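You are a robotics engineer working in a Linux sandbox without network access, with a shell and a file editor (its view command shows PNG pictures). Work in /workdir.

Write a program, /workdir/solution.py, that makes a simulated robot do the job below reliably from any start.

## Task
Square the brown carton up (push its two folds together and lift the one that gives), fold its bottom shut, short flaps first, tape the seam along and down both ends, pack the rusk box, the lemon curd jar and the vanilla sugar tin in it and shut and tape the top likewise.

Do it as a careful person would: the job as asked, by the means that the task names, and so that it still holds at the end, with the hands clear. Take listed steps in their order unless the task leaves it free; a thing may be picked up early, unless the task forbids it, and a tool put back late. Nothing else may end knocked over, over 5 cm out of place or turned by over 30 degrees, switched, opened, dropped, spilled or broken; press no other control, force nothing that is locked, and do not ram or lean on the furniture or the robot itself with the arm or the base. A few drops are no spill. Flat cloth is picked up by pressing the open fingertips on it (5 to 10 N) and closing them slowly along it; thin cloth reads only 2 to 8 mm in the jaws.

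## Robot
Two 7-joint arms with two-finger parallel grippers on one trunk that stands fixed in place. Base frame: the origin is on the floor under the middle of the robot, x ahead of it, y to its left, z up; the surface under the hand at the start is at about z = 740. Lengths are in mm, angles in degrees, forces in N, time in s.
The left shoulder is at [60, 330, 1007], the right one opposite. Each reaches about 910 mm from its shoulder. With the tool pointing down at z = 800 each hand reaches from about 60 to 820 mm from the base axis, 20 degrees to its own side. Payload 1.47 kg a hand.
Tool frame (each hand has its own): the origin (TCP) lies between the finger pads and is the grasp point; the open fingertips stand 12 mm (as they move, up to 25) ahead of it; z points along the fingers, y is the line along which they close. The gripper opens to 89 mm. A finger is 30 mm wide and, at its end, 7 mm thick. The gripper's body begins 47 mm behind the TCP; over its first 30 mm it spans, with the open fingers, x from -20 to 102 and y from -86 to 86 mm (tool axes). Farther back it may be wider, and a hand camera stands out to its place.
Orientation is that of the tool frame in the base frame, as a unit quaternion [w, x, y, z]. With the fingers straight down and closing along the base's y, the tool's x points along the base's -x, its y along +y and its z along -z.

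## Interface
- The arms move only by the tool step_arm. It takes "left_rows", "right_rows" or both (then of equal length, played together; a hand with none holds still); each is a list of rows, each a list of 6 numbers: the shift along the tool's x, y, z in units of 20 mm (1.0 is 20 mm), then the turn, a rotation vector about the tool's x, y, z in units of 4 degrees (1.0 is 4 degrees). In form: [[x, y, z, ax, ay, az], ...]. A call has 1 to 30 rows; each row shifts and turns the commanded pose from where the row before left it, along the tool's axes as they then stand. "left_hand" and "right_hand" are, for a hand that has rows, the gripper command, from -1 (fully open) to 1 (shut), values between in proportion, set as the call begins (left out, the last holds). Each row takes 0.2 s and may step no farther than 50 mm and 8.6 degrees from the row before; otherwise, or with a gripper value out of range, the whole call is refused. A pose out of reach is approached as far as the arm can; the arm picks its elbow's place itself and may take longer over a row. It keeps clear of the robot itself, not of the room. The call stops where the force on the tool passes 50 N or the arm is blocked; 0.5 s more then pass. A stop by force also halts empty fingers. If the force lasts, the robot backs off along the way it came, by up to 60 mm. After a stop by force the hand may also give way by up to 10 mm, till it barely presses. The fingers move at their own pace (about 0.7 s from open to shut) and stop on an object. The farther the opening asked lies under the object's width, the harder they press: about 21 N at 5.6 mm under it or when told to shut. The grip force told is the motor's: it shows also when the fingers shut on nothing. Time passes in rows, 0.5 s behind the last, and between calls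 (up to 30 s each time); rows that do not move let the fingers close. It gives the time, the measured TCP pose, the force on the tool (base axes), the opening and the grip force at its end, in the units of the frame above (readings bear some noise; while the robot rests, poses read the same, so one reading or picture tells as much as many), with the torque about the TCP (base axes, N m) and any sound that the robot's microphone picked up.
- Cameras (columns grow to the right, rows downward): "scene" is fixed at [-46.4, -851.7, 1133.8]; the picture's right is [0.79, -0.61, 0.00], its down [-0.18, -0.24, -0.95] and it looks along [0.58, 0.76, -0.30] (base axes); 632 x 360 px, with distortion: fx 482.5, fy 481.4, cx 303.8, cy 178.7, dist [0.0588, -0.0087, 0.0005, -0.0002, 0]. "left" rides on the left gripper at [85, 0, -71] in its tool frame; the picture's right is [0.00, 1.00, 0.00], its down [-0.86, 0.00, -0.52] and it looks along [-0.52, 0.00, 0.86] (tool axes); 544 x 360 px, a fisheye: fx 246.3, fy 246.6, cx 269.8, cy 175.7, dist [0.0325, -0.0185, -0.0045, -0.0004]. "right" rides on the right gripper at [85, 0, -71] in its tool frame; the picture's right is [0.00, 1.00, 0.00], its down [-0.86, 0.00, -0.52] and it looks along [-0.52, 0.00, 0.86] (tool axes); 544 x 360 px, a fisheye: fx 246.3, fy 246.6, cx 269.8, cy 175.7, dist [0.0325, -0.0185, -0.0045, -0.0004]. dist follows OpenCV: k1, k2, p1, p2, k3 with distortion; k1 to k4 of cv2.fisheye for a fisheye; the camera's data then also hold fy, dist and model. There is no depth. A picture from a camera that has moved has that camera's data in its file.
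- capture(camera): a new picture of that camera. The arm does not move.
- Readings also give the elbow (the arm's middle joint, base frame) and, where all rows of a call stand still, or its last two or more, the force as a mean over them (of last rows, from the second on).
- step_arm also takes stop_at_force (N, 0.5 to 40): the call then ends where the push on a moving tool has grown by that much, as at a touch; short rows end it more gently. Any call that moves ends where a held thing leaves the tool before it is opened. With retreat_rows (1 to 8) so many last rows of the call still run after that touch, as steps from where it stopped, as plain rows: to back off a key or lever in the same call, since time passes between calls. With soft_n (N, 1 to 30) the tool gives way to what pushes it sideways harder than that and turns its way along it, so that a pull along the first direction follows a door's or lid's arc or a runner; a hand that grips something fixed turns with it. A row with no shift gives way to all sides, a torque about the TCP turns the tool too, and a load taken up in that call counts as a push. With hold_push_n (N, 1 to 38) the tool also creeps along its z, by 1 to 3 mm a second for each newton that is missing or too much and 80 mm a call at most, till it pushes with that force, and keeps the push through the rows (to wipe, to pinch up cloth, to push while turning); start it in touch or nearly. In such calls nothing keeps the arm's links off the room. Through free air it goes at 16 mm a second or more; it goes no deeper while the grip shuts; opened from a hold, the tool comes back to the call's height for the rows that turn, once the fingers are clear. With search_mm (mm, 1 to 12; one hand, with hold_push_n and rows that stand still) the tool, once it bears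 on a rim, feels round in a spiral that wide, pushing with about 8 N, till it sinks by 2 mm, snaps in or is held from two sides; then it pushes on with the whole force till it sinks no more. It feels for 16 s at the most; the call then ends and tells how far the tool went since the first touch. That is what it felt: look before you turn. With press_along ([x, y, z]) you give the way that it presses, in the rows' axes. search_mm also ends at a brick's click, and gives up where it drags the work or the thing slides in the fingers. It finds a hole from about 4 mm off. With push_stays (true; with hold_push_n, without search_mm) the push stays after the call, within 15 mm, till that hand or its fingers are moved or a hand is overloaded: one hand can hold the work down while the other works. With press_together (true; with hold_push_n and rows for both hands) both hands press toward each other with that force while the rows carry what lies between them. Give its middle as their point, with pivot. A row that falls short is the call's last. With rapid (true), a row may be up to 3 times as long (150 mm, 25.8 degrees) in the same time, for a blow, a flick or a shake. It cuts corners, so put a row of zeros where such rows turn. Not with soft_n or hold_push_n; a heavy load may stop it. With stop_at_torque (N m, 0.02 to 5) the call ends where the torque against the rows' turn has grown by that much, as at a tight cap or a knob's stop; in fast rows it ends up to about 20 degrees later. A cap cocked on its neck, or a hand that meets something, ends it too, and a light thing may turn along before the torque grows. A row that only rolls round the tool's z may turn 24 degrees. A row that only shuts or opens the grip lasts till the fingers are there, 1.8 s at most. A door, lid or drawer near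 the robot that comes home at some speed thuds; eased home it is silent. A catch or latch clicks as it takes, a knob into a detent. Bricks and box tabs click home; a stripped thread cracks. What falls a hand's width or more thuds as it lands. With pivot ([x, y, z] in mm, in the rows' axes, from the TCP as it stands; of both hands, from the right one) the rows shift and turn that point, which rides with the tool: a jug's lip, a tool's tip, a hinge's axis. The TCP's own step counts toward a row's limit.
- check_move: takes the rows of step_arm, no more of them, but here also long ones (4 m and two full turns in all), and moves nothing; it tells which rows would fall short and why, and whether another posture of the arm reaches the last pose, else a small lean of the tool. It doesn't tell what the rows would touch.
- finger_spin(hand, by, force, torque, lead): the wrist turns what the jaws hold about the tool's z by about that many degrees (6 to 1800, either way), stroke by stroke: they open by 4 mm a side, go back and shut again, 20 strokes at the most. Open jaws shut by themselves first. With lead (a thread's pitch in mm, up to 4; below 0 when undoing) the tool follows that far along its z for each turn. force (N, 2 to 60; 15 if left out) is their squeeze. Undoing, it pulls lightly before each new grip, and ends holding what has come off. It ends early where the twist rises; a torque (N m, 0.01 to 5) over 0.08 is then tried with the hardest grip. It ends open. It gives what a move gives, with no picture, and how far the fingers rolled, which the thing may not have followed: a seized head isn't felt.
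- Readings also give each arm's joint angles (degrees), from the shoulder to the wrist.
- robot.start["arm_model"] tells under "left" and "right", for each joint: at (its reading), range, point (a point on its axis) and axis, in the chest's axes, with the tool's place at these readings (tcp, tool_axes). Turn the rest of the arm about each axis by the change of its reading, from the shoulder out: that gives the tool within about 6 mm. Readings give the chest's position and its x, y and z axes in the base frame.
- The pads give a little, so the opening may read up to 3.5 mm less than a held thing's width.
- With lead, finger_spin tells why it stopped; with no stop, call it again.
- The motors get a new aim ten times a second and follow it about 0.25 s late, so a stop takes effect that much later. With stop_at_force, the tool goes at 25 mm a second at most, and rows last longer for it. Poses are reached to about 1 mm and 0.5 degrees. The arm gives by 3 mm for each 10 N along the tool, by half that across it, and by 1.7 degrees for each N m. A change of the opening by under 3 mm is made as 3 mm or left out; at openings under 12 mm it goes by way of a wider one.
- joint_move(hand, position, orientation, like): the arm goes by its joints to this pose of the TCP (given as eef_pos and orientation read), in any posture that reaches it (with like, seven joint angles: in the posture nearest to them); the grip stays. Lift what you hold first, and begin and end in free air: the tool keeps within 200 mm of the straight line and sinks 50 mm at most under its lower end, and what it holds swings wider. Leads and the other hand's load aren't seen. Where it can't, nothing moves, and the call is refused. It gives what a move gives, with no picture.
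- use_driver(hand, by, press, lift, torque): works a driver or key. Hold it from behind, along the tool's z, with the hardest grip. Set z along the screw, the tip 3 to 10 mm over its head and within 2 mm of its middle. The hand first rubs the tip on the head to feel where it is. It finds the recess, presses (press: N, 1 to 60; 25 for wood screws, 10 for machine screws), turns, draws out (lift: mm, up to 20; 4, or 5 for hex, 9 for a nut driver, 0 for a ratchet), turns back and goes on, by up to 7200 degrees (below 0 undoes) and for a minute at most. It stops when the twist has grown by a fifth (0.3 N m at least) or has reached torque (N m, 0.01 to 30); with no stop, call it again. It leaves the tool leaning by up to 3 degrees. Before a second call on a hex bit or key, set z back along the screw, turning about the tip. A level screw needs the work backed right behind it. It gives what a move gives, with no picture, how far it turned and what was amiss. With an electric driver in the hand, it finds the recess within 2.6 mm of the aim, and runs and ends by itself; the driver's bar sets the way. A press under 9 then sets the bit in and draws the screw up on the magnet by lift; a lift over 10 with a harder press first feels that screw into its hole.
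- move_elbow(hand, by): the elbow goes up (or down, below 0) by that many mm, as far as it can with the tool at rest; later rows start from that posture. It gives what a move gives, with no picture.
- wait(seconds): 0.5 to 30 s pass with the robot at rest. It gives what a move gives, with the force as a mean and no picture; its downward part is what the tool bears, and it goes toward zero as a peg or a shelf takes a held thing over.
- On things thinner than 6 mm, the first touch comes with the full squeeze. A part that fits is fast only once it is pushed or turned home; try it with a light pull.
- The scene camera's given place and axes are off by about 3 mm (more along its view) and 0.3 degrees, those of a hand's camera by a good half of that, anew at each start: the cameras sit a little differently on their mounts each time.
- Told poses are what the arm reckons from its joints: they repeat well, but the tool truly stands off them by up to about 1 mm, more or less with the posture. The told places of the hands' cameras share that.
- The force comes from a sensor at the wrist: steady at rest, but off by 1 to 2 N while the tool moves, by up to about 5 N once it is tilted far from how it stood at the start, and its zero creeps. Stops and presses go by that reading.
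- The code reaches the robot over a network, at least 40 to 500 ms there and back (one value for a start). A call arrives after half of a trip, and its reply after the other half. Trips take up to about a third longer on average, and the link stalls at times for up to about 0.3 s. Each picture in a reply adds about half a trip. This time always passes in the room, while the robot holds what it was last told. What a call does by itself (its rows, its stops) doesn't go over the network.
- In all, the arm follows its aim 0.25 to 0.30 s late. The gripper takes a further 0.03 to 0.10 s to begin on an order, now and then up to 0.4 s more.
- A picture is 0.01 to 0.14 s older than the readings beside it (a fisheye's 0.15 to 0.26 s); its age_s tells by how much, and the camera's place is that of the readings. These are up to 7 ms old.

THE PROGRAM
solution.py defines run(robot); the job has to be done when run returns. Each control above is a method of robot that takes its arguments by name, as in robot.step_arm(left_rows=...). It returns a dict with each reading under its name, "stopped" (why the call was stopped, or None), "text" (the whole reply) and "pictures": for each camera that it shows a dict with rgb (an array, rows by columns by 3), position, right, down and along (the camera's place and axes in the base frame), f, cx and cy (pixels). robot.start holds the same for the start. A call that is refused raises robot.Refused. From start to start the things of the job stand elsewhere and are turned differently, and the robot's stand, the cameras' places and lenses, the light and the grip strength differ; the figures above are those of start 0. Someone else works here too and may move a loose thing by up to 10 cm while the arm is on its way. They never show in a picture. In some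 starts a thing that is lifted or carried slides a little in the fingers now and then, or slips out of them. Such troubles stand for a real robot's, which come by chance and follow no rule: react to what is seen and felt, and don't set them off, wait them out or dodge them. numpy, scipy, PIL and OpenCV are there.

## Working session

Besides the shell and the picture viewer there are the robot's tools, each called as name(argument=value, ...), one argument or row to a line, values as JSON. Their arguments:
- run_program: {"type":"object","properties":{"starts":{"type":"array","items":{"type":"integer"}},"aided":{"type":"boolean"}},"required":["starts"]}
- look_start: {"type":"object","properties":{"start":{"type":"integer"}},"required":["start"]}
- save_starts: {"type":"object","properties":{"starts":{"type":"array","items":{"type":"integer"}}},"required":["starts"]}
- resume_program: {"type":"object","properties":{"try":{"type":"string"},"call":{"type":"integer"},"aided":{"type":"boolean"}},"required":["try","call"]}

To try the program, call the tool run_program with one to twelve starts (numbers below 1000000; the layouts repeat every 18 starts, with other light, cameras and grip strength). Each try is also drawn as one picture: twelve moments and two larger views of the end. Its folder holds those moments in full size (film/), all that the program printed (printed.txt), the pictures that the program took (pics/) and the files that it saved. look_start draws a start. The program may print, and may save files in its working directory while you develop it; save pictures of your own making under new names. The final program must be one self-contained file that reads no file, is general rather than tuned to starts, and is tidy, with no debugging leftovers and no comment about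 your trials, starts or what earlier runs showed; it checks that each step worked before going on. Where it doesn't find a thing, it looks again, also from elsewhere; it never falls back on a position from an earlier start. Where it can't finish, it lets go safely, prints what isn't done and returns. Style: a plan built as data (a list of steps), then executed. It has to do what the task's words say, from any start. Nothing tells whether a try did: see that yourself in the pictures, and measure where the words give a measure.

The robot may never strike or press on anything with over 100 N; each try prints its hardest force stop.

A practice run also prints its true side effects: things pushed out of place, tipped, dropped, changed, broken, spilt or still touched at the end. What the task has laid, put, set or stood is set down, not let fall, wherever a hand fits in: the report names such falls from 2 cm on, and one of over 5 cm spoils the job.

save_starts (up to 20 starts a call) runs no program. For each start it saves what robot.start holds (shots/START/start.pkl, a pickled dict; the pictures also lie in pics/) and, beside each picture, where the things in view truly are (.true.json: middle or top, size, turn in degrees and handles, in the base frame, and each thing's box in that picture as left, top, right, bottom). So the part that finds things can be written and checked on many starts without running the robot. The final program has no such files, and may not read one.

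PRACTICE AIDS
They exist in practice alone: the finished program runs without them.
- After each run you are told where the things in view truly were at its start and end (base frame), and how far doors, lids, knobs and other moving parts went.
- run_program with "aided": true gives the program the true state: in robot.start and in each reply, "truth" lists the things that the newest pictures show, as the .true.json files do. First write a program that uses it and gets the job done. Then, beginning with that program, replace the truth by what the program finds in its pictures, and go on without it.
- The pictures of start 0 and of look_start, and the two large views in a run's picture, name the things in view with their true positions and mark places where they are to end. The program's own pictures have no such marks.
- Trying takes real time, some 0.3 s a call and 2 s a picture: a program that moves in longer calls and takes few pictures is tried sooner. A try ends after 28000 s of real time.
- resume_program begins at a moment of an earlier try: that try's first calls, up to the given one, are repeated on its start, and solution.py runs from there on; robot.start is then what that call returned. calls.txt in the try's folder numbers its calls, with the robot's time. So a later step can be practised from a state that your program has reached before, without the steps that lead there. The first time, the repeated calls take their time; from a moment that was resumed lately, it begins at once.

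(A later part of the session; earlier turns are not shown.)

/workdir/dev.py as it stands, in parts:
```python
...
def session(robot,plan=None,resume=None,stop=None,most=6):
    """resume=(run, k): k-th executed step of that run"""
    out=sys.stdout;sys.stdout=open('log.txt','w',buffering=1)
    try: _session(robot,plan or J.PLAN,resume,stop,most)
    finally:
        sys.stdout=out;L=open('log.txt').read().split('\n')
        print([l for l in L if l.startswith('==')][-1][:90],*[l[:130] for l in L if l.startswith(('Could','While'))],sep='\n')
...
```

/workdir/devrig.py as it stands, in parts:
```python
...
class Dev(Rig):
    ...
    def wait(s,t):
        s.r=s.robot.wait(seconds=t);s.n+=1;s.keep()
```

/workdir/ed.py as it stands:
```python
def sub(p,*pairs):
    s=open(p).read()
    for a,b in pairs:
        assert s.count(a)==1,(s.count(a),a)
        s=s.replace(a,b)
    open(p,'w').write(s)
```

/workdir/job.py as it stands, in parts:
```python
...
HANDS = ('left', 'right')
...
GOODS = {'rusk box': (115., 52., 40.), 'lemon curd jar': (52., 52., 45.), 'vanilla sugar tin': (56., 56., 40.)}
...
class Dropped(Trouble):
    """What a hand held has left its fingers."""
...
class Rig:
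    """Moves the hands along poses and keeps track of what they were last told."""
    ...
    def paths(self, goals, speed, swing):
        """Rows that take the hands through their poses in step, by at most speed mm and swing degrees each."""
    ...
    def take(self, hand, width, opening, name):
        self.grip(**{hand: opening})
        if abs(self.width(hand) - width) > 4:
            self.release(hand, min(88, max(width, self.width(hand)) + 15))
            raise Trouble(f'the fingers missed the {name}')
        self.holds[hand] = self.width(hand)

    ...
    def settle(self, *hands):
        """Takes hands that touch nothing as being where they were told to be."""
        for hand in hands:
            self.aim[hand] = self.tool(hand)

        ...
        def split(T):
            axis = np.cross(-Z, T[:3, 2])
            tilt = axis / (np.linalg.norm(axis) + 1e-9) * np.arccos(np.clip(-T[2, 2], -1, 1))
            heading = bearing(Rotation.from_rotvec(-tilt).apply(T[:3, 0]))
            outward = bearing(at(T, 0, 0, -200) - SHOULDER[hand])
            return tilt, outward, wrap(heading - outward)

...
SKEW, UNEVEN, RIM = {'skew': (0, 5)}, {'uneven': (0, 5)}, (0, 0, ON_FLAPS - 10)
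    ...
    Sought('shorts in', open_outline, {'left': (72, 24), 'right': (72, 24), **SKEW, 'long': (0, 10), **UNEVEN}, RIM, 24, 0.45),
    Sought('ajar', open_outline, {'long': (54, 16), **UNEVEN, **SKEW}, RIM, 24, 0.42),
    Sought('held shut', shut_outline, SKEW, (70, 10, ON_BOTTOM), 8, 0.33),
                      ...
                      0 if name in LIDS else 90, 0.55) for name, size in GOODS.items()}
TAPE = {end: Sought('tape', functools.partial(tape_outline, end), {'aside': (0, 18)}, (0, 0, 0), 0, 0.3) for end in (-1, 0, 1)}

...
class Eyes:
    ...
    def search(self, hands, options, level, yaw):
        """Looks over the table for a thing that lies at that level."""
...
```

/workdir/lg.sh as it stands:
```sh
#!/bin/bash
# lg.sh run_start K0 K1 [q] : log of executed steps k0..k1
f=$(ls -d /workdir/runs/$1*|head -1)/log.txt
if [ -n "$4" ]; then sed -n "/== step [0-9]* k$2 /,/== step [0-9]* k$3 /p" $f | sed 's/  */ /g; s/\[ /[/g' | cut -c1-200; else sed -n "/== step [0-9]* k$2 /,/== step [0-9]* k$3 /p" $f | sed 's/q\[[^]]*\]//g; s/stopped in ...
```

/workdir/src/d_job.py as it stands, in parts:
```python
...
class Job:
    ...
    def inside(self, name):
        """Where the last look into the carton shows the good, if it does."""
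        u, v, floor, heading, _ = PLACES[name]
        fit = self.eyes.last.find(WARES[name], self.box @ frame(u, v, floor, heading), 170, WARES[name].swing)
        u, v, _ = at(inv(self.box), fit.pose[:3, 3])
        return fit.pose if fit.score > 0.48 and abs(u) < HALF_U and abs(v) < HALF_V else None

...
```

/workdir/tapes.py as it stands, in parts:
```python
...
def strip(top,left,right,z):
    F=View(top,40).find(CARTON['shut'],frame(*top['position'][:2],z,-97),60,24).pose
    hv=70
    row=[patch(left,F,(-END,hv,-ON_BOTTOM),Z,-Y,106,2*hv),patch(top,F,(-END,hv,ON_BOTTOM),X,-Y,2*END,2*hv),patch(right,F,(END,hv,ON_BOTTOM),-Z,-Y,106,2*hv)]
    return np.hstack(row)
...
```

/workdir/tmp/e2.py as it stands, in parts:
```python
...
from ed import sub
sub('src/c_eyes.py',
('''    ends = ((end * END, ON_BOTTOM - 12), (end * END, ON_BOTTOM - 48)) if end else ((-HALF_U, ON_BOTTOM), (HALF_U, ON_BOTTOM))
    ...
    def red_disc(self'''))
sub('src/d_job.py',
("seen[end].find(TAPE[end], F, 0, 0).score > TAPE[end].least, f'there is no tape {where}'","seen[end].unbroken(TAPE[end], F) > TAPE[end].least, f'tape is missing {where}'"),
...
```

View /workdir/tmp/v.png

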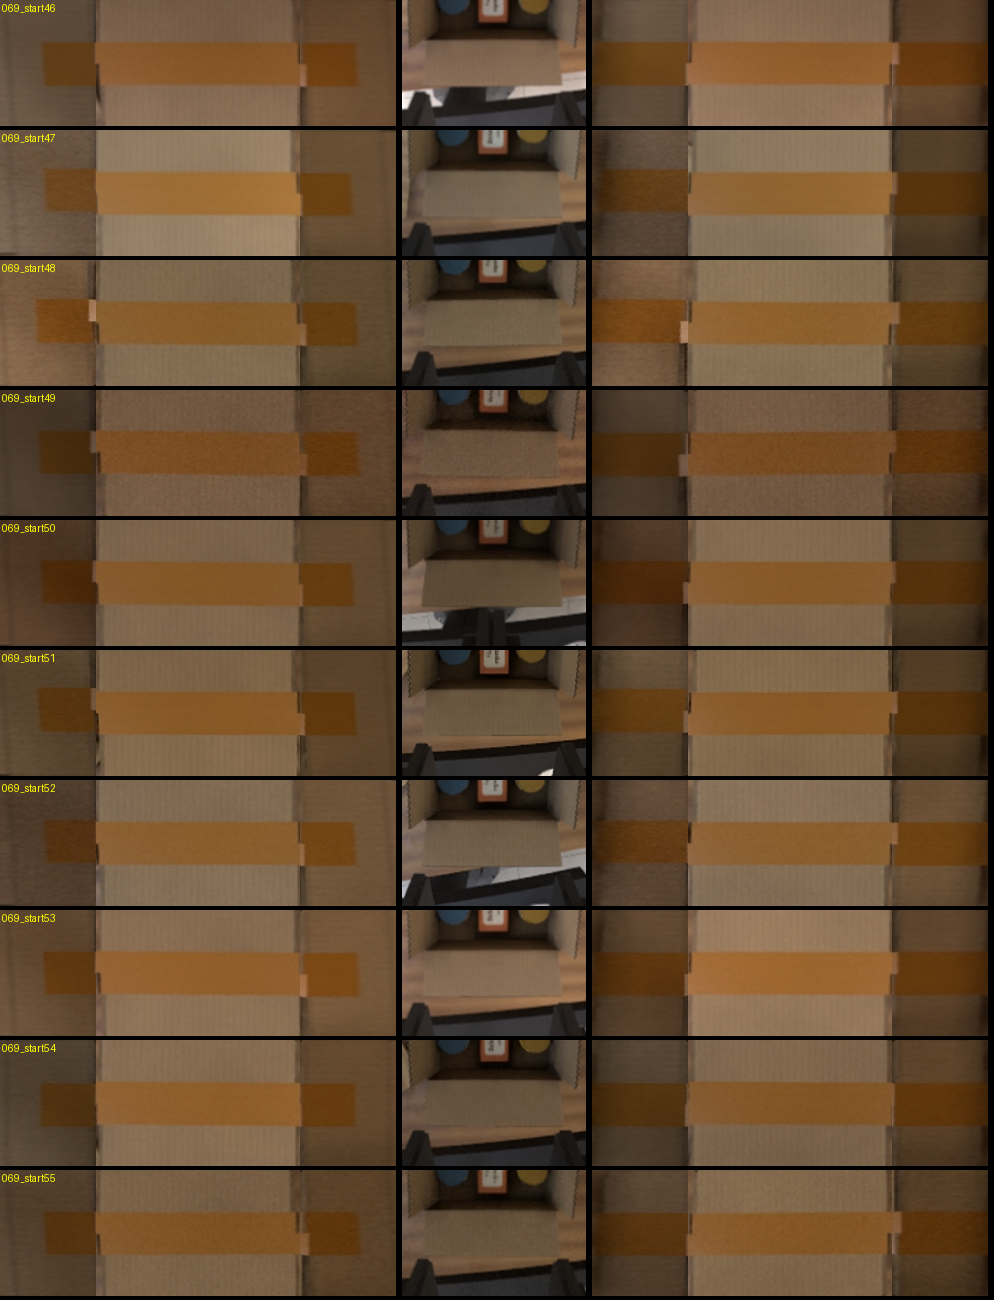

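```bash
cd /workdir && grep -B3 -A1 -m1 TROUBLE runs/069_start51/log.txt | sed 's/q\[[^]]*\]//g; s/  */ /g; s/\] .*rusk box/] rusk/' | cut -c1-200; ./lg.sh 069_start51 18 19 | head -32 | cut -c1-130; cat conf.py | head -30; python conf.py 069 067 068 | tail -40
```

```text
 #290 t706 step7 r:[515 156 793] F[0.4 0. 0.4] w76 
 #291 t708 step1 r:[515 156 793] F[0.5 0. 0.3] w56 
 #292 t709 step26 r:[515 156 896] F[0.2 0. 0.5] w47 stopped in row 5 (right hand): the held thing left the tool; the commanded pose is now the
TROUBLE the right hand lost what it held | [1360, 369, 362, 59, 235] 0.0001], [0.0, 1.0, 0.0], [-0.0001, 0.0, 1.0]] stopped in row 5 (right hand): the held thing left the tool; the commanded pose is n
 TRUE [488.0, -216.0, 792.0] rusk:[411.0, -207.0, 764.0]175.0,0 lemon curd jar:[394.0, -274.0, 770.0]64.0,0 vanilla sugar tin:[510.0, 162.0, 770.0]106.0,0
== step 17 k18 (resume call 297) pack the vanilla sugar tin
 #298 s15 r:[346 -199 1129] F[0.4 0.1 0.4] w47 
 SEE#300 spread 0.51 [410 -206 793] -95 err [-3.5 -2.5 0. ] skew=2 long=-57 uneven=0 | btf=-53 ftf=-51 ltf=0 lw=92 rtf=0 1.6s
 SEE#300 vanilla sugar tin 0.00 [400 -150 748] -62 err [-269.2 192. 0. ] | 0.0s
 #301 s13 r:[400 -501 1029] F[0.4 -0.1 0.5] w47 
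 #302 s13 l:[450 157 1030] F[-0.3 0. -0.2] w58 
 #303 s3 l:[450 157 1001] F[-0.1 0.4 -0.2] w58 
 SEE#305 vanilla sugar tin 0.98 [513 164 750] 0 err [1. -3. 0.] | 0.0s
 #306 s13 l:[401 499 1028] F[-0.1 -0.4 -0.7] w58 
 #307 s19 r:[512 159 992] F[0.3 0.1 1.1] w76 
 #308 s12 r:[511 160 881] F[0.2 -0.1 0.7] w76 
 SEE#310 vanilla sugar tin 0.96 [509 160 750] 0 err [-1.9 1.1 0. ] | 0.0s
 #311 s1 r:[512 160 881] F[0.4 0. 0.6] w0 
 #312 s4 r:[509 167 826] F[0.3 0. 0.5] w0 
 #313 s13 r:[510 167 817] F[0.2 0.3 0.9] w0 S 10 (right hand): the force on the tool changed by as much as was asked; the
 #314 s3 r:[508 168 848] F[0.4 -0.3 0.4] w0 
 #315 s1 r:[509 168 848] F[0.5 -0.3 0.6] w76 
 #316 s2 r:[508 156 828] F[0.5 -0.1 0.5] w76 
 #317 s7 r:[508 156 793] F[0.4 -0.1 0.4] w76 
 #318 s1 r:[508 156 793] F[0.7 0. 0.5] w55 
 #319 s26 r:[406 -137 984] F[0.6 -0.1 -0.2] w55 
 #320 s5 r:[406 -137 941] F[0.4 0. -0.5] w55 
 #321 s13 r:[407 -138 817] F[0.4 -0.1 -0.3] w55 
 #322 s11 r:[407 -139 790] F[0.7 -0.4 1.2] w55 S 11 (right hand): the force on the tool changed by as much as was asked; the
 #323 s1 r:[407 -139 790] F[0.4 0.1 0.6] w62 
 #324 s11 r:[407 -139 951] F[0.5 -0.1 0.5] w62 
 #325 s16 r:[344 -199 1130] F[0.1 0.1 0.7] w62 
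 SEE#327 spread 0.55 [410 -206 793] -95 err [-3.3 -2.5 0. ] skew=2 long=-60 uneven=0 | btf=-53 ftf=-51 ltf=0 lw=92 rtf=0 1.6s
 SEE#327 vanilla sugar tin 0.88 [402 -132 748] -62 err [1.9 0.4 0. ] | 0.0s
== step 18 k19 (resume call 325) raise the long top flaps
"""conf.py runs : scores by true state from logs"""
import sys,re,glob,collections,numpy as np
from vt import *
def state(T,z):
    c=T.get('brown carton')
    if not c: return '?'
    g=lambda k:[x['now'] for n,x in T.items() if k in n and 'now' in x]
    w=g('left wall')+g('right wall')+[180-a for a in g('back wall')]
    if c['tilt']<45 or c['tilt']>135:
        if w and w[0]<10: return 'flat'
        if w and w[0]<70: return 'half'
        b=g('bottom flap');return 'side' if b and max(b)>60 else 'squared'
    k='bottom' if c['centre'][2]>830 else 'top'
    L=g('front '+k)+g('back '+k);S=g('left '+k)+g('right '+k)
    if not L: return '?'
    if min(L)>80: return 'shut'
    if min(L)>25: return 'ajar'
    if max(L)>25: return 'mixed'
    if max(L)<-30: return 'spread'
    return 'shorts' if S and max(S)>30 else 'open'
if __name__=='__main__':
  D=collections.defaultdict(list);E=collections.defaultdict(list)
  for d in sum((glob.glob(f'runs/{r}*') for r in sys.argv[1:]),[]):
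    for f in finds(d[5:]):
        if f['name']=='tape': D['tape',f['args'][0]].append(f['fit'].score);continue
        s=load(f['dir'],f['n']);t=dev.true_pose(f['name'],s['T'],f['fit']);e=err(t,f['fit'],180) if t is not None else None
        ok='?' if e is None else 'near' if np.hypot(*e[:2])<14 and (f['name'] in LIDS or abs(e[2])<6) else 'far'
        key=(f['name'],state(s['T'],0) if f['name'] in CARTON else f"r{f['reach']}",ok);D[key].append(f['fit'].score)
        if ok=='near': E[key].append(e*[1,1,f['name'] not in LIDS])
  for k in sorted(D,key=str):
rusk box r170 near 18 0.49 0.83 0.95 [ 0.1 -0.2  0.1] [1.5 1.8 0.5]
rusk box r18 near 18 0.71 0.96 0.99 [-0.1 -0.6 -0.2] [1.7 1.4 0.4]
rusk box r290 far 13 0.22 0.30 0.52
rusk box r290 near 21 0.48 0.83 0.97 [-0.3 -0.6  0.2] [1.5 2.3 1.1]
shorts in ? far 8 0.18 0.19 0.21
shorts in ajar far 10 0.15 0.17 0.19
shorts in ajar near 9 0.30 0.34 0.37 [-2.3 -0.1  0.6] [1.1 2.2 0.7]
shorts in open near 39 0.36 0.45 0.55 [-1.5  0.4 -0.3] [3.  1.8 0.6]
shorts in shorts near 78 0.53 0.62 0.68 [-0.9  0.3 -0.1] [2.4 2.  0.5]
shorts in shut near 1 0.37 0.37 0.37 [ 0.3 -1.3  0.9] [0. 0. 0.]
shut ? far 8 0.18 0.26 0.28
shut ajar far 10 0.22 0.23 0.25
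shut ajar near 9 0.43 0.51 0.53 [-2.6 -0.1  0.3] [1.5 1.3 0.2]
shut shut near 56 0.48 0.58 0.63 [-3.6  0.1  0.1] [1.8 1.4 0.4]
spread spread near 150 0.41 0.53 0.62 [-3.4  0.1 -0. ] [1.6 1.7 0.4]
squared ? ? 4 0.47 0.53 0.58
squared squared near 38 0.49 0.54 0.59 [1.  1.1 0.1] [2.5 1.7 0.5]
tape gun on edge r130 ? 34 0.46 0.48 0.50
tape gun on edge r130 far 94 0.30 0.47 0.51
tape gun on edge r290 ? 2 0.44 0.49 0.55
tape gun on edge r290 far 9 0.35 0.38 0.72
tape gun r12 near 42 0.44 0.67 0.71 [2.8 0.9 0.1] [1.4 1.6 0.4]
tape gun r130 ? 34 0.76 0.90 0.95
tape gun r130 far 37 0.20 0.32 0.53
tape gun r130 near 60 0.68 0.92 0.97 [0.8 2.8 0.4] [1.8 1.4 0.3]
tape gun r290 ? 4 0.33 0.46 0.55
tape gun r290 far 8 0.17 0.27 0.54
tape gun r290 near 25 0.54 0.79 0.98 [-0.3 -0.  -1.7] [1.7 2.7 1.4]
tape -1 37 0.52 0.78 0.94
tape 0 37 0.77 0.89 0.93
tape 1 37 0.40 0.54 0.65
upturned tape gun r130 ? 34 0.43 0.46 0.48
upturned tape gun r130 far 94 0.14 0.45 0.48
upturned tape gun r290 ? 2 0.28 0.29 0.30
upturned tape gun r290 far 9 0.15 0.33 0.46
vanilla sugar tin r130 near 29 0.82 0.98 0.98 [-0.2  0.1  0. ] [1.3 2.  0. ]
vanilla sugar tin r170 far 16 0.00 0.03 0.19
vanilla sugar tin r170 near 25 0.64 0.82 0.95 [0.  0.2 0. ] [1.7 1.5 0. ]
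vanilla sugar tin r18 near 23 0.82 0.95 0.97 [-0.1  0.6  0. ] [2.6 2.5 0. ]
vanilla sugar tin r290 near 21 0.37 0.96 0.98 [-0.4  0.4  0. ] [1.6 2.6 0. ]
```

```bash
cd /workdir && python conf.py 069 067 068 | head -28; cat > tmp/rel.py <<'E'
import sys,re,glob,collections,numpy as np
D=collections.defaultdict(list)
for run in sys.argv[1:]:
  for f in sorted(glob.glob(f'/workdir/runs/{run}*/log.txt')):
    for l in open(f):
        if l.startswith('== step'): st=l.split()[2]
        m=re.search(r'SEE#(\d+) (.*?) (\d\.\d\d) \[',l)
        if m and m[2] in('ajar','shut','open','shorts in','spread'): D[f.split('/')[-2],st,m[1]].append((m[2],float(m[3]),l.split('|')[-1].strip()[:40]))
        if m and m[2] in ('rusk box','lemon curd jar','vanilla sugar tin') and st in('15','16','17') and 0.2<float(m[3])<0.62: print(f.split('/')[-2],st,l[:80].strip())
for k,v in D.items():
    n=[x[0] for x in v]
    if 'ajar' in n and max(x[1] for x in v)>.4: print(k,[x[:2] for x in v if x[0] in('ajar','shut')],v[0][2])
E
python tmp/rel.py 067 068 069
```

```text
ajar ? far 8 0.24 0.24 0.26
ajar ajar far 10 0.20 0.24 0.29
ajar ajar near 9 0.46 0.50 0.55 [-2.3 -0.3  0.6] [1.4 1.1 0.3]
ajar shut near 1 0.38 0.38 0.38 [-2.9 -2.5  0.8] [0. 0. 0.]
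flat ? ? 6 0.42 0.47 0.59
flat flat near 56 0.36 0.55 0.63 [-1.5  0.4  0. ] [1.6 1.9 0.4]
held shut ? ? 2 0.42 0.44 0.47
held shut shut near 43 0.39 0.45 0.50 [-2.   0.4  0. ] [1.6 1.5 0.4]
lemon curd jar r130 near 20 0.86 0.91 0.97 [-0.2 -0.   0. ] [1.5 1.9 0. ]
lemon curd jar r170 far 19 0.18 0.31 0.45
lemon curd jar r170 near 18 0.92 0.94 0.96 [0.2 0.2 0. ] [1.5 2.4 0. ]
lemon curd jar r18 near 19 0.59 0.77 0.85 [ 0.7 -0.3  0. ] [2.5 2.7 0. ]
lemon curd jar r290 near 21 0.62 0.92 0.97 [0.4 0.3 0. ] [2.5 3.  0. ]
on its side side near 36 0.52 0.63 0.66 [-0.9 -0.6  0.2] [1.3 1.3 0.4]
open ajar far 1 0.35 0.35 0.35
open ajar near 2 0.37 0.37 0.38 [ 1.4 -0.2 -0.1] [11.8  1.4  0.1]
open open near 114 0.52 0.65 0.74 [-2.3  0.8 -0. ] [2.1 2.  0.4]
open shorts far 25 0.37 0.48 0.57
open shorts near 14 0.36 0.40 0.45 [ 6.7 -0.4 -0.1] [6.5 2.6 0.7]
open shut far 1 0.39 0.39 0.39
rusk box r130 near 22 0.93 0.96 0.98 [-0.4 -0.2 -0.1] [1.3 1.6 0.4]
rusk box r170 far 18 0.17 0.20 0.29
rusk box r170 near 18 0.49 0.83 0.95 [ 0.1 -0.2  0.1] [1.5 1.8 0.5]
rusk box r18 near 18 0.71 0.96 0.99 [-0.1 -0.6 -0.2] [1.7 1.4 0.4]
rusk box r290 far 13 0.22 0.30 0.52
rusk box r290 near 21 0.48 0.83 0.97 [-0.3 -0.6  0.2] [1.5 2.3 1.1]
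shorts in ? far 8 0.18 0.19 0.21
shorts in ajar far 10 0.15 0.17 0.19
067_start36 15 SEE#231 rusk box 0.29 [603 -20 743] -91 err [ 145.3 -325.6   65.9] |  0.7s
067_start36 16 SEE#257 lemon curd jar 0.27 [ 366 -207  748] 51 err [-113.8 -322.4    0. ] |
067_start37 16 SEE#242 lemon curd jar 0.23 [381 -97 748] 51 err [247.3  27.5   0. ] |  0.0s
067_start38 15 SEE#217 rusk box 0.24 [ 235 -383  743] 91 err [-221.9 -525.7   86.6] |  0.8s
067_start38 16 SEE#243 lemon curd jar 0.30 [ 378 -196  748] 49 err [ -37.8 -262.4    0. ] |
067_start39 15 SEE#216 rusk box 0.21 [ 549 -301  743] -16 err [ 527.1 -322.1   33.7] |  0.8s
067_start39 16 SEE#243 lemon curd jar 0.30 [ 378 -216  748] 50 err [ 383.1 -289.5    0. ] |
067_start39 16 SEE#253 lemon curd jar 0.61 [379 264 750] 0 err [-0.3  0.4  0. ] |  0.0s
067_start41 15 SEE#212 rusk box 0.21 [ 550 -301  743] -17 err [-185.8  344.1   -0.6] |  0.8s
067_start41 16 SEE#237 lemon curd jar 0.27 [ 396 -219  748] 50 err [-22.7 396.4   0. ] |  0.
067_start43 16 SEE#256 lemon curd jar 0.60 [395 236 750] 0 err [-3.2  0.   0. ] |  0.0s
067_start44 15 SEE#230 rusk box 0.22 [ 540 -295  743] -15 err [489.2 -79.6  74.6] |  0.9s
067_start44 16 SEE#254 lemon curd jar 0.31 [ 373 -214  748] 51 err [ 431.7 -135.2    0. ] |
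067_start45 15 SEE#251 rusk box 0.49 [ 432 -205  743] -7 err [2.4 1.3 0.3] |  0.5s
067_start45 16 SEE#254 lemon curd jar 0.40 [ 387 -257  748] 50 err [326.8 -13.8   0. ] |  0.
069_start46 16 SEE#243 lemon curd jar 0.31 [ 377 -214  748] 50 err [ 297.1 -168.4    0. ] |
069_start47 16 SEE#249 lemon curd jar 0.24 [ 353 -210  748] 51 err [-275.1  -51.7    0. ] |
069_start48 16 SEE#247 lemon curd jar 0.36 [ 361 -214  748] 50 err [423.8 225.2   0. ] |  0.
069_start48 16 SEE#258 lemon curd jar 0.59 [377 266 750] 0 err [ 0.5 -0.6  0. ] |  0.0s
069_start49 15 SEE#224 rusk box 0.22 [ 541 -301  743] -18 err [  57.3 -626.8  -33.4] |  0.9s
069_start49 16 SEE#250 lemon curd jar 0.33 [ 359 -214  748] 51 err [ -59.9 -410.     0. ] |
069_start49 16 SEE#275 lemon curd jar 0.31 [ 377 -217  748] 51 err [ -12.4 -508.2    0. ] |
069_start50 16 SEE#246 lemon curd jar 0.41 [ 390 -212  748] 50 err [-324.7  357.1    0. ] |
069_start51 16 SEE#254 lemon curd jar 0.35 [ 347 -258  748] 52 err [-177.  317.    0.] |  0.
069_start52 15 SEE#221 rusk box 0.21 [ 539 -430  743] -22 err [165.9 329.6 -53. ] |  1.0s
069_start52 16 SEE#244 lemon curd jar 0.24 [ 373 -327  748] 46 err [256.7 258.8   0. ] |  0.
069_start53 16 SEE#256 lemon curd jar 0.32 [ 380 -212  748] 51 err [-257.4 -319.6    0. ] |
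069_start54 15 SEE#233 rusk box 0.27 [605 -16 743] 90 err [ 149.1 -323.2   67.1] |  0.8s
069_start54 16 SEE#259 lemon curd jar 0.31 [ 372 -119  748] 51 err [ -78.9 -242.1    0. ] |
069_start55 16 SEE#266 lemon curd jar 0.45 [ 376 -211  748] 50 err [355.6  63.9   0. ] |  0.
('068_start42', '6', '137') [('ajar', 0.48), ('shut', 0.47)] bBf=51 fBf=53 lBf=87 lw=90 rBf=88 0.9s
('068_start42', '7', '155') [('ajar', 0.48), ('shut', 0.51)] bBf=51 fBf=53 lBf=87 lw=90 rBf=88 1.6s
('068_start42', '7', '219') [('ajar', 0.46), ('shut', 0.45)] bBf=53 fBf=53 lBf=88 lw=90 rBf=88 1.6s
('068_start42', '10', '282') [('ajar', 0.38), ('shut', 0.62)] bBf=90 fBf=90 lBf=90 lw=90 rBf=90 1.0s
('068_start45', '7', '175') [('ajar', 0.49), ('shut', 0.43)] bBf=52 fBf=53 lBf=87 lw=90 rBf=88 1.4s
('069_start51', '20', '394') [('ajar', 0.52), ('shut', 0.51)] btf=50 ftf=50 ltf=89 lw=92 rtf=89 1.0s
('069_start51', '21', '420') [('ajar', 0.5), ('shut', 0.51)] btf=50 ftf=50 ltf=89 lw=92 rtf=89 1.7s
('069_start51', '21', '464') [('ajar', 0.51), ('shut', 0.51)] btf=50 ftf=51 ltf=89 lw=92 rtf=89 1.9s
('069_start54', '20', '406') [('ajar', 0.53), ('shut', 0.53)] btf=50 ftf=50 ltf=87 lw=90 rtf=87 0.8s
('069_start54', '21', '425') [('ajar', 0.55), ('shut', 0.53)] btf=50 ftf=50 ltf=87 lw=90 rtf=87 1.9s
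```

```bash
cd /workdir && python - <<'E'
import sys;sys.path.insert(0,'/workdir')
from ed import sub
sub('src/c_eyes.py',("{'long': (54, 16), **UNEVEN, **SKEW}, RIM, 24, 0.42)","{'long': (54, 16), **UNEVEN, **SKEW}, RIM, 24, 0.37)"),
("TAPE = {end:","LEAST_INSIDE = {'rusk box': 0.38, 'lemon curd jar': 0.62, 'vanilla sugar tin': 0.42}\nTAPE = {end:"))
sub('src/d_job.py',("fit.score > 0.48 and","fit.score > LEAST_INSIDE[name] and"))
E
./build.sh; cp job.py keep/job_069b.py; cat > tmp/droptest.py <<'E'
import sys; sys.path.insert(0,'/workdir')
import dev,job as J
from dev import *
def arm(targets,gun=True):
    """opens the fingers after so many rows of carrying, once for each target"""
    play=J.Rig.play;take=J.Rig.take;st=dict(rows=None)
    def taken(s,hand,width,opening,name):
        take(s,hand,width,opening,name)
        st['rows']=0 if targets and (s.robot.step in(8,22) if gun else name in GOODS) else None
    def played(s,paths,grips,**o):
        n=len(next(iter(paths.values())));h=next(iter(s.holds),None)
        if st['rows'] is None or h not in paths: return play(s,paths,grips,**o)
        k=targets[0]-st['rows']
        if k>=n: st['rows']+=n;return play(s,paths,grips,**o)
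        t=targets.pop(0);st['rows']=None
        if k>0: play(s,{a:p[:k] for a,p in paths.items()},grips,**o)
        w=s.holds.pop(h);play(s,{a:p[k:k+2] for a,p in paths.items()},{h:w+9});s.settle(*HANDS);s.robot.wait(seconds=1.5)
        print('DROP',t,s.aim[h][:3,3].round());raise Dropped('dropped on purpose')
    J.Rig.play,J.Rig.take,J.TRIES=played,taken,9
def run(robot):
    y=robot.start['right_eef_pos'][0]
    rng=np.random.default_rng(int(y*10))
    arm([int(x+rng.integers(-2,3)) for x in (14,21,27,33,39,45,52)])
    session(robot,stop=9,most=12)
E
cp tmp/droptest.py solution.py
```

```text
(no output)
```

run_program(
  starts=[56,59,66],
  aided=true,
)

```text
start 56: the program ran to its end; ended at 1513 s after 730 calls; force stops 0; side effects: tape gun is still touched; picture: runs/070_start56/film.png
truly, at the start (base frame, mm): brown carton middle [417.0, -209.0, 742.0], turned -94.0 degrees; rusk box middle [420.0, 157.0, 770.0], turned 4.0 degrees; brown carton inside top [372.0, -206.0, 818.0], turned -94.0 degrees; lemon curd jar middle [411.0, 67.0, 772.0], turned 1.0 degrees; vanilla sugar tin middle [433.0, -23.0, 770.0], turned 1.0 degrees; gift board middle [421.0, 67.0, 745.0], turned 1.0 degrees; brown carton back wall middle [406.0, -358.0, 751.0], turned to 178.0 degrees (shut 90.0, open 0.0); brown carton back top flap middle [495.0, -365.0, 751.0], turned to 0.0 degrees (shut 90.0, open 0.0); brown carton front top flap middle [505.0, -215.0, 742.0], turned to 0.0 degrees (shut 90.0, open 0.0); brown carton left wall middle [419.0, -174.0, 748.0], turned to 2.0 degrees (shut 90.0, open 0.0); brown carton left top flap middle [504.0, -180.0, 748.0], turned to 0.0 degrees (shut 90.0, open 0.0); brown carton back bottom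 flap middle [317.0, -352.0, 751.0], turned to 0.0 degrees (shut 90.0, open 0.0); brown carton front bottom flap middle [328.0, -202.0, 742.0], turned to 0.0 degrees (shut 90.0, open 0.0); brown carton left bottom flap middle [334.0, -168.0, 748.0], turned to 0.0 degrees (shut 90.0, open 0.0); red tape gun middle [440.0, -554.0, 769.0], turned -3.0 degrees; carton leaflet middle [828.0, -35.0, 873.0], turned -94.0 degrees
truly, at the end (base frame, mm): brown carton middle [350.0, -218.0, 866.0], turned -99.0 degrees; rusk box middle [420.0, 157.0, 770.0], turned 4.0 degrees; brown carton inside top [425.0, -231.0, 911.0], turned -99.0 degrees; lemon curd jar middle [411.0, 67.0, 772.0], turned 1.0 degrees; vanilla sugar tin middle [433.0, -23.0, 770.0], turned 1.0 degrees; brown carton right wall middle [407.0, -341.0, 866.0], turned to 90.0 degrees (shut 90.0, open 0.0); brown carton right bottom flap middle [413.0, -304.0, 915.0], turned to 87.1 degrees (shut 90.0, open 0.0); brown carton back bottom flap middle [471.0, -238.0, 940.0], turned to 52.4 degrees (shut 90.0, open 0.0); brown carton front bottom flap middle [379.0, -223.0, 941.0], turned to 50.7 degrees (shut 90.0, open 0.0); brown carton right top flap middle [407.0, -340.0, 782.0], turned to 1.0 degrees (shut 90.0, open 0.0); brown carton back wall middle [501.0, -243.0, 866.0], turned to 90.0 degrees (shut 90.0, open 0.0); red tape gun middle [168.0, -397.0, 783.0], turned -78.0 degrees; brown carton left bottom flap middle [438.0, -158.0, 915.0], turned to 87.2 degrees (shut 90.0, open 0.0); brown carton back top flap middle [501.0, -243.0, 778.0], turned to 1.0 degrees (shut 90.0, open 0.0); brown carton front top flap middle [350.0, -218.0, 778.0], turned to 0.7 degrees (shut 90.0, open 0.0); brown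 carton left wall middle [444.0, -120.0, 866.0], turned to 90.0 degrees (shut 90.0, open 0.0)
truly, parts that move: brown carton back wall turns from 90 (shut) to 0 (open) degrees: 178 at the start, 45 to 178 on the way, 90 at the end; brown carton back top flap turns from 90 (shut) to 0 (open) degrees: 0 at the start, -0.2 to 5.5 on the way, 1 at the end; brown carton front top flap turns from 90 (shut) to 0 (open) degrees: 0 at the start, -3.3 to 1.3 on the way, 0.7 at the end; brown carton left wall turns from 90 (shut) to 0 (open) degrees: 2 at the start, 2 to 135 on the way, 90 at the end; brown carton left top flap turns from 90 (shut) to 0 (open) degrees: 0 at the start, 0 to 0.1 on the way, 0.1 at the end; brown carton back bottom flap turns from 90 (shut) to 0 (open) degrees: 0 at the start, -0.4 to 90.3 on the way, 52.4 at the end; brown carton front bottom flap turns from 90 (shut) to 0 (open) degrees: 0 at the start, 0 to 90.6 on the way, 50.7 at the end; brown carton left bottom flap turns from 90 (shut) to 0 (open) degrees: 0 at the start, 0 to 127.9 on the way, 87.2 at the end
== step 6 k26 (resume call 730) have the tape gun at hand
Could not tape the bottom seam and both ends: dropped on purpose.
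Could not tape the bottom seam and both ends: dropped on purpose.
Could not tape the bottom seam and both ends: dropped on purpose.
Could not tape the bottom seam and both ends: dropped on purpose.
Could not have the tape gun at hand: the tape gun is nowhere to be seen.
Could not have the tape gun at hand: the tape gun is nowhere to be seen.
Could not have the tape gun at hand: the tape gun is nowhere to be seen.
Could not have the tape gun at hand: the right hand fell short by 26 mm and 0 degrees.
Could not have the tape gun at hand: the right hand fell short by 36 mm and 0 degrees.
Could not have the tape gun at hand: the right hand fell short by 43 mm and 0 degrees.
Could not have the tape gun at hand: the right hand fell short by 68 mm and 137 degrees.
Could not have the tape gun at hand: the right hand fell short by 72 mm and 142 degrees.

start 59: the program ran to its end; ended at 1924 s after 776 calls; force stops 0; side effects: none; picture: runs/070_start59/film.png
truly, at the start (base frame, mm): brown carton middle [516.0, -166.0, 742.0], turned -79.0 degrees; rusk box middle [466.0, 81.0, 770.0], turned 164.0 degrees; brown carton inside top [473.0, -175.0, 818.0], turned -79.0 degrees; lemon curd jar middle [504.0, 163.0, 772.0], turned 161.0 degrees; vanilla sugar tin middle [515.0, 254.0, 770.0], turned 161.0 degrees; brown carton left bottom flap middle [426.0, -148.0, 748.0], turned to 0.0 degrees (shut 90.0, open 0.0); brown carton front bottom flap middle [429.0, -183.0, 742.0], turned to 0.0 degrees (shut 90.0, open 0.0); brown carton left wall middle [510.0, -132.0, 748.0], turned to 2.0 degrees (shut 90.0, open 0.0); brown carton back bottom flap middle [458.0, -330.0, 751.0], turned to 0.0 degrees (shut 90.0, open 0.0); gift board middle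 [495.0, 166.0, 745.0], turned 161.0 degrees; brown carton back wall middle [545.0, -313.0, 751.0], turned to 178.0 degrees (shut 90.0, open 0.0); brown carton left top flap middle [593.0, -116.0, 748.0], turned to 0.0 degrees (shut 90.0, open 0.0); brown carton front top flap middle [604.0, -149.0, 742.0], turned to 0.0 degrees (shut 90.0, open 0.0); brown carton back top flap middle [632.0, -297.0, 751.0], turned to 0.0 degrees (shut 90.0, open 0.0); carton leaflet middle [787.0, 82.0, 873.0], turned -74.0 degrees; red tape gun middle [439.0, -541.0, 769.0], turned 8.0 degrees
truly, at the end (base frame, mm): brown carton middle [371.0, -161.0, 866.0], turned -99.0 degrees; rusk box middle [466.0, 81.0, 770.0], turned 164.0 degrees; brown carton inside top [447.0, -173.0, 911.0], turned -99.0 degrees; lemon curd jar middle [504.0, 162.0, 772.0], turned 161.0 degrees; vanilla sugar tin middle [531.0, 266.0, 770.0], turned 149.0 degrees; brown carton right wall middle [429.0, -285.0, 866.0], turned to 88.9 degrees (shut 90.0, open 0.0); brown carton right bottom flap middle [435.0, -247.0, 915.0], turned to 87.9 degrees (shut 90.0, open 0.0); brown carton right top flap middle [428.0, -285.0, 782.0], turned to -0.0 degrees (shut 90.0, open 0.0); brown carton back bottom flap middle [492.0, -183.0, 940.0], turned to 53.0 degrees (shut 90.0, open 0.0); brown carton front bottom flap middle [401.0, -165.0, 940.0], turned to 52.8 degrees (shut 90.0, open 0.0); red tape gun middle [410.0, 285.0, 771.0], turned -120.0 degrees; brown carton back wall middle [522.0, -188.0, 866.0], turned to 91.1 degrees (shut 90.0, open 0.0); brown carton back top flap middle [522.0, -188.0, 778.0], turned to 0.8 degrees (shut 90.0, open 0.0); brown carton left bottom flap middle [458.0, -101.0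, 915.0], turned to 87.9 degrees (shut 90.0, open 0.0); brown carton front top flap middle [371.0, -161.0, 778.0], turned to 0.8 degrees (shut 90.0, open 0.0); checked napkin middle [575.0, -794.0, 758.0], its own corners [[612.0, -761.0, 741.0], [671.0, -852.0, 741.0], [587.0, -891.0, 741.0], [445.0, -685.0, 741.0]], 28% lying open
truly, parts that move: brown carton left bottom flap turns from 90 (shut) to 0 (open) degrees: 0 at the start, 0 to 125 on the way, 87.9 at the end; brown carton front bottom flap turns from 90 (shut) to 0 (open) degrees: 0 at the start, 0 to 90.6 on the way, 52.8 at the end; brown carton left wall turns from 90 (shut) to 0 (open) degrees: 2 at the start, 2 to 135 on the way, 88.9 at the end; brown carton back bottom flap turns from 90 (shut) to 0 (open) degrees: 0 at the start, 0 to 90.3 on the way, 53 at the end; brown carton back wall turns from 90 (shut) to 0 (open) degrees: 178 at the start, 45 to 178 on the way, 91.1 at the end; brown carton left top flap turns from 90 (shut) to 0 (open) degrees: 0 at the start, 0 to 1.5 on the way, 1.2 at the end; brown carton front top flap turns from 90 (shut) to 0 (open) degrees: 0 at the start, -4.3 to 1.3 on the way, 0.8 at the end; brown carton back top flap turns from 90 (shut) to 0 (open) degrees: 0 at the start, -0.1 to 5.2 on the way, 0.8 at the end
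== step 6 k32 (resume call 776) have the tape gun at hand
Could not tape the bottom seam and both ends: dropped on purpose.
Could not tape the bottom seam and both ends: the right hand lost what it held.
Could not tape the bottom seam and both ends: dropped on purpose.
Could not tape the bottom seam and both ends: dropped on purpose.
Could not tape the bottom seam and both ends: dropped on purpose.
Could not tape the bottom seam and both ends: dropped on purpose.
Could not have the tape gun at hand: the tape gun does not come to lie right.
Could not tape the bottom seam and both ends: dropped on purpose.
While letting go: the hands are in each other's way.
While letting go: the hands are in each other's way.
Could not have the tape gun at hand: the tape gun is nowhere to be seen.
Could not have the tape gun at hand: the tape gun is nowhere to be seen.
Could not have the tape gun at hand: the tape gun is nowhere to be seen.
Could not have the tape gun at hand: the tape gun is nowhere to be seen.

start 66: the program ran to its end; ended at 3614 s after 955 calls; force stops 0; side effects: carton back top is still touched; carton front top is still touched; picture: runs/070_start66/film.png
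truly, at the start (base frame, mm): brown carton middle [423.0, -40.0, 742.0], turned -98.0 degrees; rusk box middle [451.0, 213.0, 770.0], turned -117.0 degrees; brown carton inside top [379.0, -34.0, 818.0], turned -98.0 degrees; lemon curd jar middle [378.0, 266.0, 772.0], turned -120.0 degrees; vanilla sugar tin middle [290.0, 293.0, 770.0], turned -120.0 degrees; brown carton back wall middle [402.0, -189.0, 751.0], turned to 178.0 degrees (shut 90.0, open 0.0); brown carton back top flap middle [490.0, -201.0, 751.0], turned to 0.0 degrees (shut 90.0, open 0.0); brown carton front top flap middle [511.0, -53.0, 742.0], turned to 0.0 degrees (shut 90.0, open 0.0); brown carton left wall middle [428.0, -6.0, 748.0], turned to 2.0 degrees (shut 90.0, open 0.0); brown carton left top flap middle [512.0, -17.0, 748.0], turned to 0.0 degrees (shut 90.0, open 0.0); brown carton back bottom flap middle [314.0, -177.0, 751.0], turned to 0.0 degrees (shut 90.0, open 0.0); brown carton front bottom flap middle [335.0, -28.0, 742.0], turned to 0.0 degrees (shut 90.0, open 0.0); brown carton left bottom flap middle [343.0, 6.0, 748.0], turned to 0.0 degrees (shut 90.0, open 0.0); gift board middle [373.0, 257.0, 745.0], turned -120.0 degrees; red tape gun middle [416.0, -403.0, 769.0], turned -1.0 degrees; carton leaflet middle [782.0, 150.0, 873.0], turned -109.0 degrees
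truly, at the end (base frame, mm): brown carton middle [111.0, -40.0, 866.0], turned -147.0 degrees; rusk box middle [451.0, 213.0, 770.0], turned -117.0 degrees; brown carton inside top [153.0, -104.0, 911.0], turned -147.0 degrees; lemon curd jar middle [378.0, 266.0, 772.0], turned -120.0 degrees; vanilla sugar tin middle [290.0, 293.0, 770.0], turned -120.0 degrees; checked napkin middle [524.0, -697.0, 758.0], its own corners [[562.0, -661.0, 741.0], [621.0, -752.0, 741.0], [539.0, -792.0, 741.0], [395.0, -585.0, 741.0]], 29% lying open; gift board middle [373.0, 257.0, 745.0], turned -120.0 degrees; brown carton back wall middle [194.0, -169.0, 866.0], turned to 90.1 degrees (shut 90.0, open 0.0); red tape gun middle [698.0, -428.0, 769.0], turned 5.0 degrees; brown carton back bottom flap middle [178.0, -144.0, 941.0], turned to 51.7 degrees (shut 90.0, open 0.0)
truly, parts that move: brown carton back wall turns from 90 (shut) to 0 (open) degrees: 178 at the start, 45 to 178 on the way, 90.1 at the end; brown carton back top flap turns from 90 (shut) to 0 (open) degrees: 0 at the start, -0.2 to 5.2 on the way, -0.1 at the end; brown carton front top flap turns from 90 (shut) to 0 (open) degrees: 0 at the start, -3.7 to 1.1 on the way, 0.8 at the end; brown carton left wall turns from 90 (shut) to 0 (open) degrees: 2 at the start, 2 to 135 on the way, 89.9 at the end; brown carton left top flap turns from 90 (shut) to 0 (open) degrees: 0 at the start, 0 to 0 on the way, 0 at the end; brown carton back bottom flap turns from 90 (shut) to 0 (open) degrees: 0 at the start, 0 to 90.3 on the way, 51.7 at the end; brown carton front bottom flap turns from 90 (shut) to 0 (open) degrees: 0 at the start, 0 to 90.6 on the way, 51.7 at the end; brown carton left bottom flap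 turns from 90 (shut) to 0 (open) degrees: 0 at the start, 0 to 133.5 on the way, 87.1 at the end
== step 7 k29 (resume call 955) fold the long bottom flaps
Could not tape the bottom seam and both ends: dropped on purpose.
Could not tape the bottom seam and both ends: dropped on purpose.
Could not tape the bottom seam and both ends: dropped on purpose.
Could not tape the bottom seam and both ends: dropped on purpose.
Could not tape the bottom seam and both ends: dropped on purpose.
Could not fold the long bottom flaps: the carton is not seen shorts in or ajar or shut.
Could not fold the long bottom flaps: the carton is not seen shorts in or ajar or shut.
Could not fold the long bottom flaps: the carton is not seen shorts in or ajar or shut.
Could not fold the long bottom flaps: the carton is not seen shorts in or ajar or shut.
Could not fold the long bottom flaps: the carton is not seen shorts in or ajar or shut.
Could not fold the long bottom flaps: the carton is not seen shorts in or ajar or shut.
Could not fold the long bottom flaps: the carton is not seen shorts in or ajar or shut.
```

```bash
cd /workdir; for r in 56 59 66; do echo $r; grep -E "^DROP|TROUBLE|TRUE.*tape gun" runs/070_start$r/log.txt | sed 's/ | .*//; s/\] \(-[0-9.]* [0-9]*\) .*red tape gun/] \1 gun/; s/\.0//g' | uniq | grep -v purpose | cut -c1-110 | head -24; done
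```

```text
56
DROP 14 [ 515. -562.  922.]
   TRUE [355, -245, 866] -107 90 gun:[553, -563, 769]5,0
DROP 21 [ 483. -549.  976.]
   TRUE [365, -244, 866] -107 90 gun:[405, -428, 767]-30,176
DROP 26 [ 480. -524. 1078.]
   TRUE [353, -241, 866] -102 90 gun:[395, -405, 767]-21,176
DROP 35 [ 452. -394. 1144.]
   TRUE [360, -231, 866] -94 90 gun:[447, -429, 827]-90,90
TROUBLE the tape gun is nowhere to be seen
   TRUE [366, -232, 866] -91 90 gun:[448, -436, 827]-91,90
TROUBLE the tape gun is nowhere to be seen
   TRUE [366, -232, 866] -91 90 gun:[448, -436, 827]-91,90
TROUBLE the tape gun is nowhere to be seen
   TRUE [366, -232, 866] -91 90 gun:[448, -436, 827]-91,90
TROUBLE the right hand fell short by 26 mm and 0 degrees
   TRUE [350, -218, 866] -99 90 gun:[174, -410, 800]-76,56
TROUBLE the right hand fell short by 36 mm and 0 degrees
   TRUE [350, -218, 866] -99 90 gun:[174, -409, 799]-77,56
TROUBLE the right hand fell short by 43 mm and 0 degrees
   TRUE [350, -218, 866] -99 90 gun:[169, -398, 782]-78,46
TROUBLE the right hand fell short by 68 mm and 137 degrees
   TRUE [350, -218, 866] -99 90 gun:[168, -397, 783]-78,48
TROUBLE the right hand fell short by 72 mm and 142 degrees
   TRUE [350, -218, 866] -99 90 gun:[168, -397, 782]-78,48
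59
DROP 12 [ 540. -509.  901.]
   TRUE [368, -154, 866] -106 90 gun:[578, -523, 769]-3,0
TROUBLE the right hand lost what it held
   TRUE [365, -161, 866] -99 90 gun:[527, -518, 769]17,0
DROP 29 [ 488. -427. 1141.]
   TRUE [373, -151, 866] -101 90 gun:[377, -384, 789]-28,90
DROP 32 [ 475. -362. 1144.]
   TRUE [383, -149, 866] -101 90 gun:[346, -414, 769]-39,0
DROP 38 [ 461. -243. 1141.]
   TRUE [364, -160, 866] -98 90 gun:[473, -240, 1045]-42,79
DROP 43 [ 482. -129. 1142.]
   TRUE [365, -162, 866] -99 90 gun:[499, -118, 1068]-21,75
TROUBLE the tape gun does not come to lie right
   TRUE [214, -173, 866] -65 90 gun:[700, -568, 769]15,0
DROP 51 [ 468.  -27. 1103.]
TROUBLE the tape gun is nowhere to be seen
   TRUE [371, -161, 866] -99 90 gun:[410, 285, 771]-120,3
TROUBLE the tape gun is nowhere to be seen
   TRUE [371, -161, 866] -99 90 gun:[410, 285, 771]-120,3
TROUBLE the tape gun is nowhere to be seen
   TRUE [371, -161, 866] -99 90 gun:[410, 285, 771]-120,3
TROUBLE the tape gun is nowhere to be seen
   TRUE [371, -161, 866] -99 90 gun:[410, 285, 771]-120,3
66
DROP 15 [ 510. -449.  932.]
   TRUE [355, -161, 866] -105 90 gun:[531, -498, 769]21,0
DROP 19 [ 496. -457.  963.]
   TRUE [364, -163, 866] -105 90 gun:[505, -469, 769]22,0
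DROP 25 [ 494. -434. 1058.]
   TRUE [357, -162, 866] -98 90 gun:[416, -493, 789]62,90
DROP 32 [ 466. -366. 1141.]
   TRUE [362, -154, 866] -95 90 gun:[319, -420, 769]-21,0
DROP 40 [ 479. -179. 1144.]
   TRUE [369, -155, 866] -94 90 gun:[495, -166, 1068]-14,75
TROUBLE the carton is not seen shorts in or ajar or shut
```

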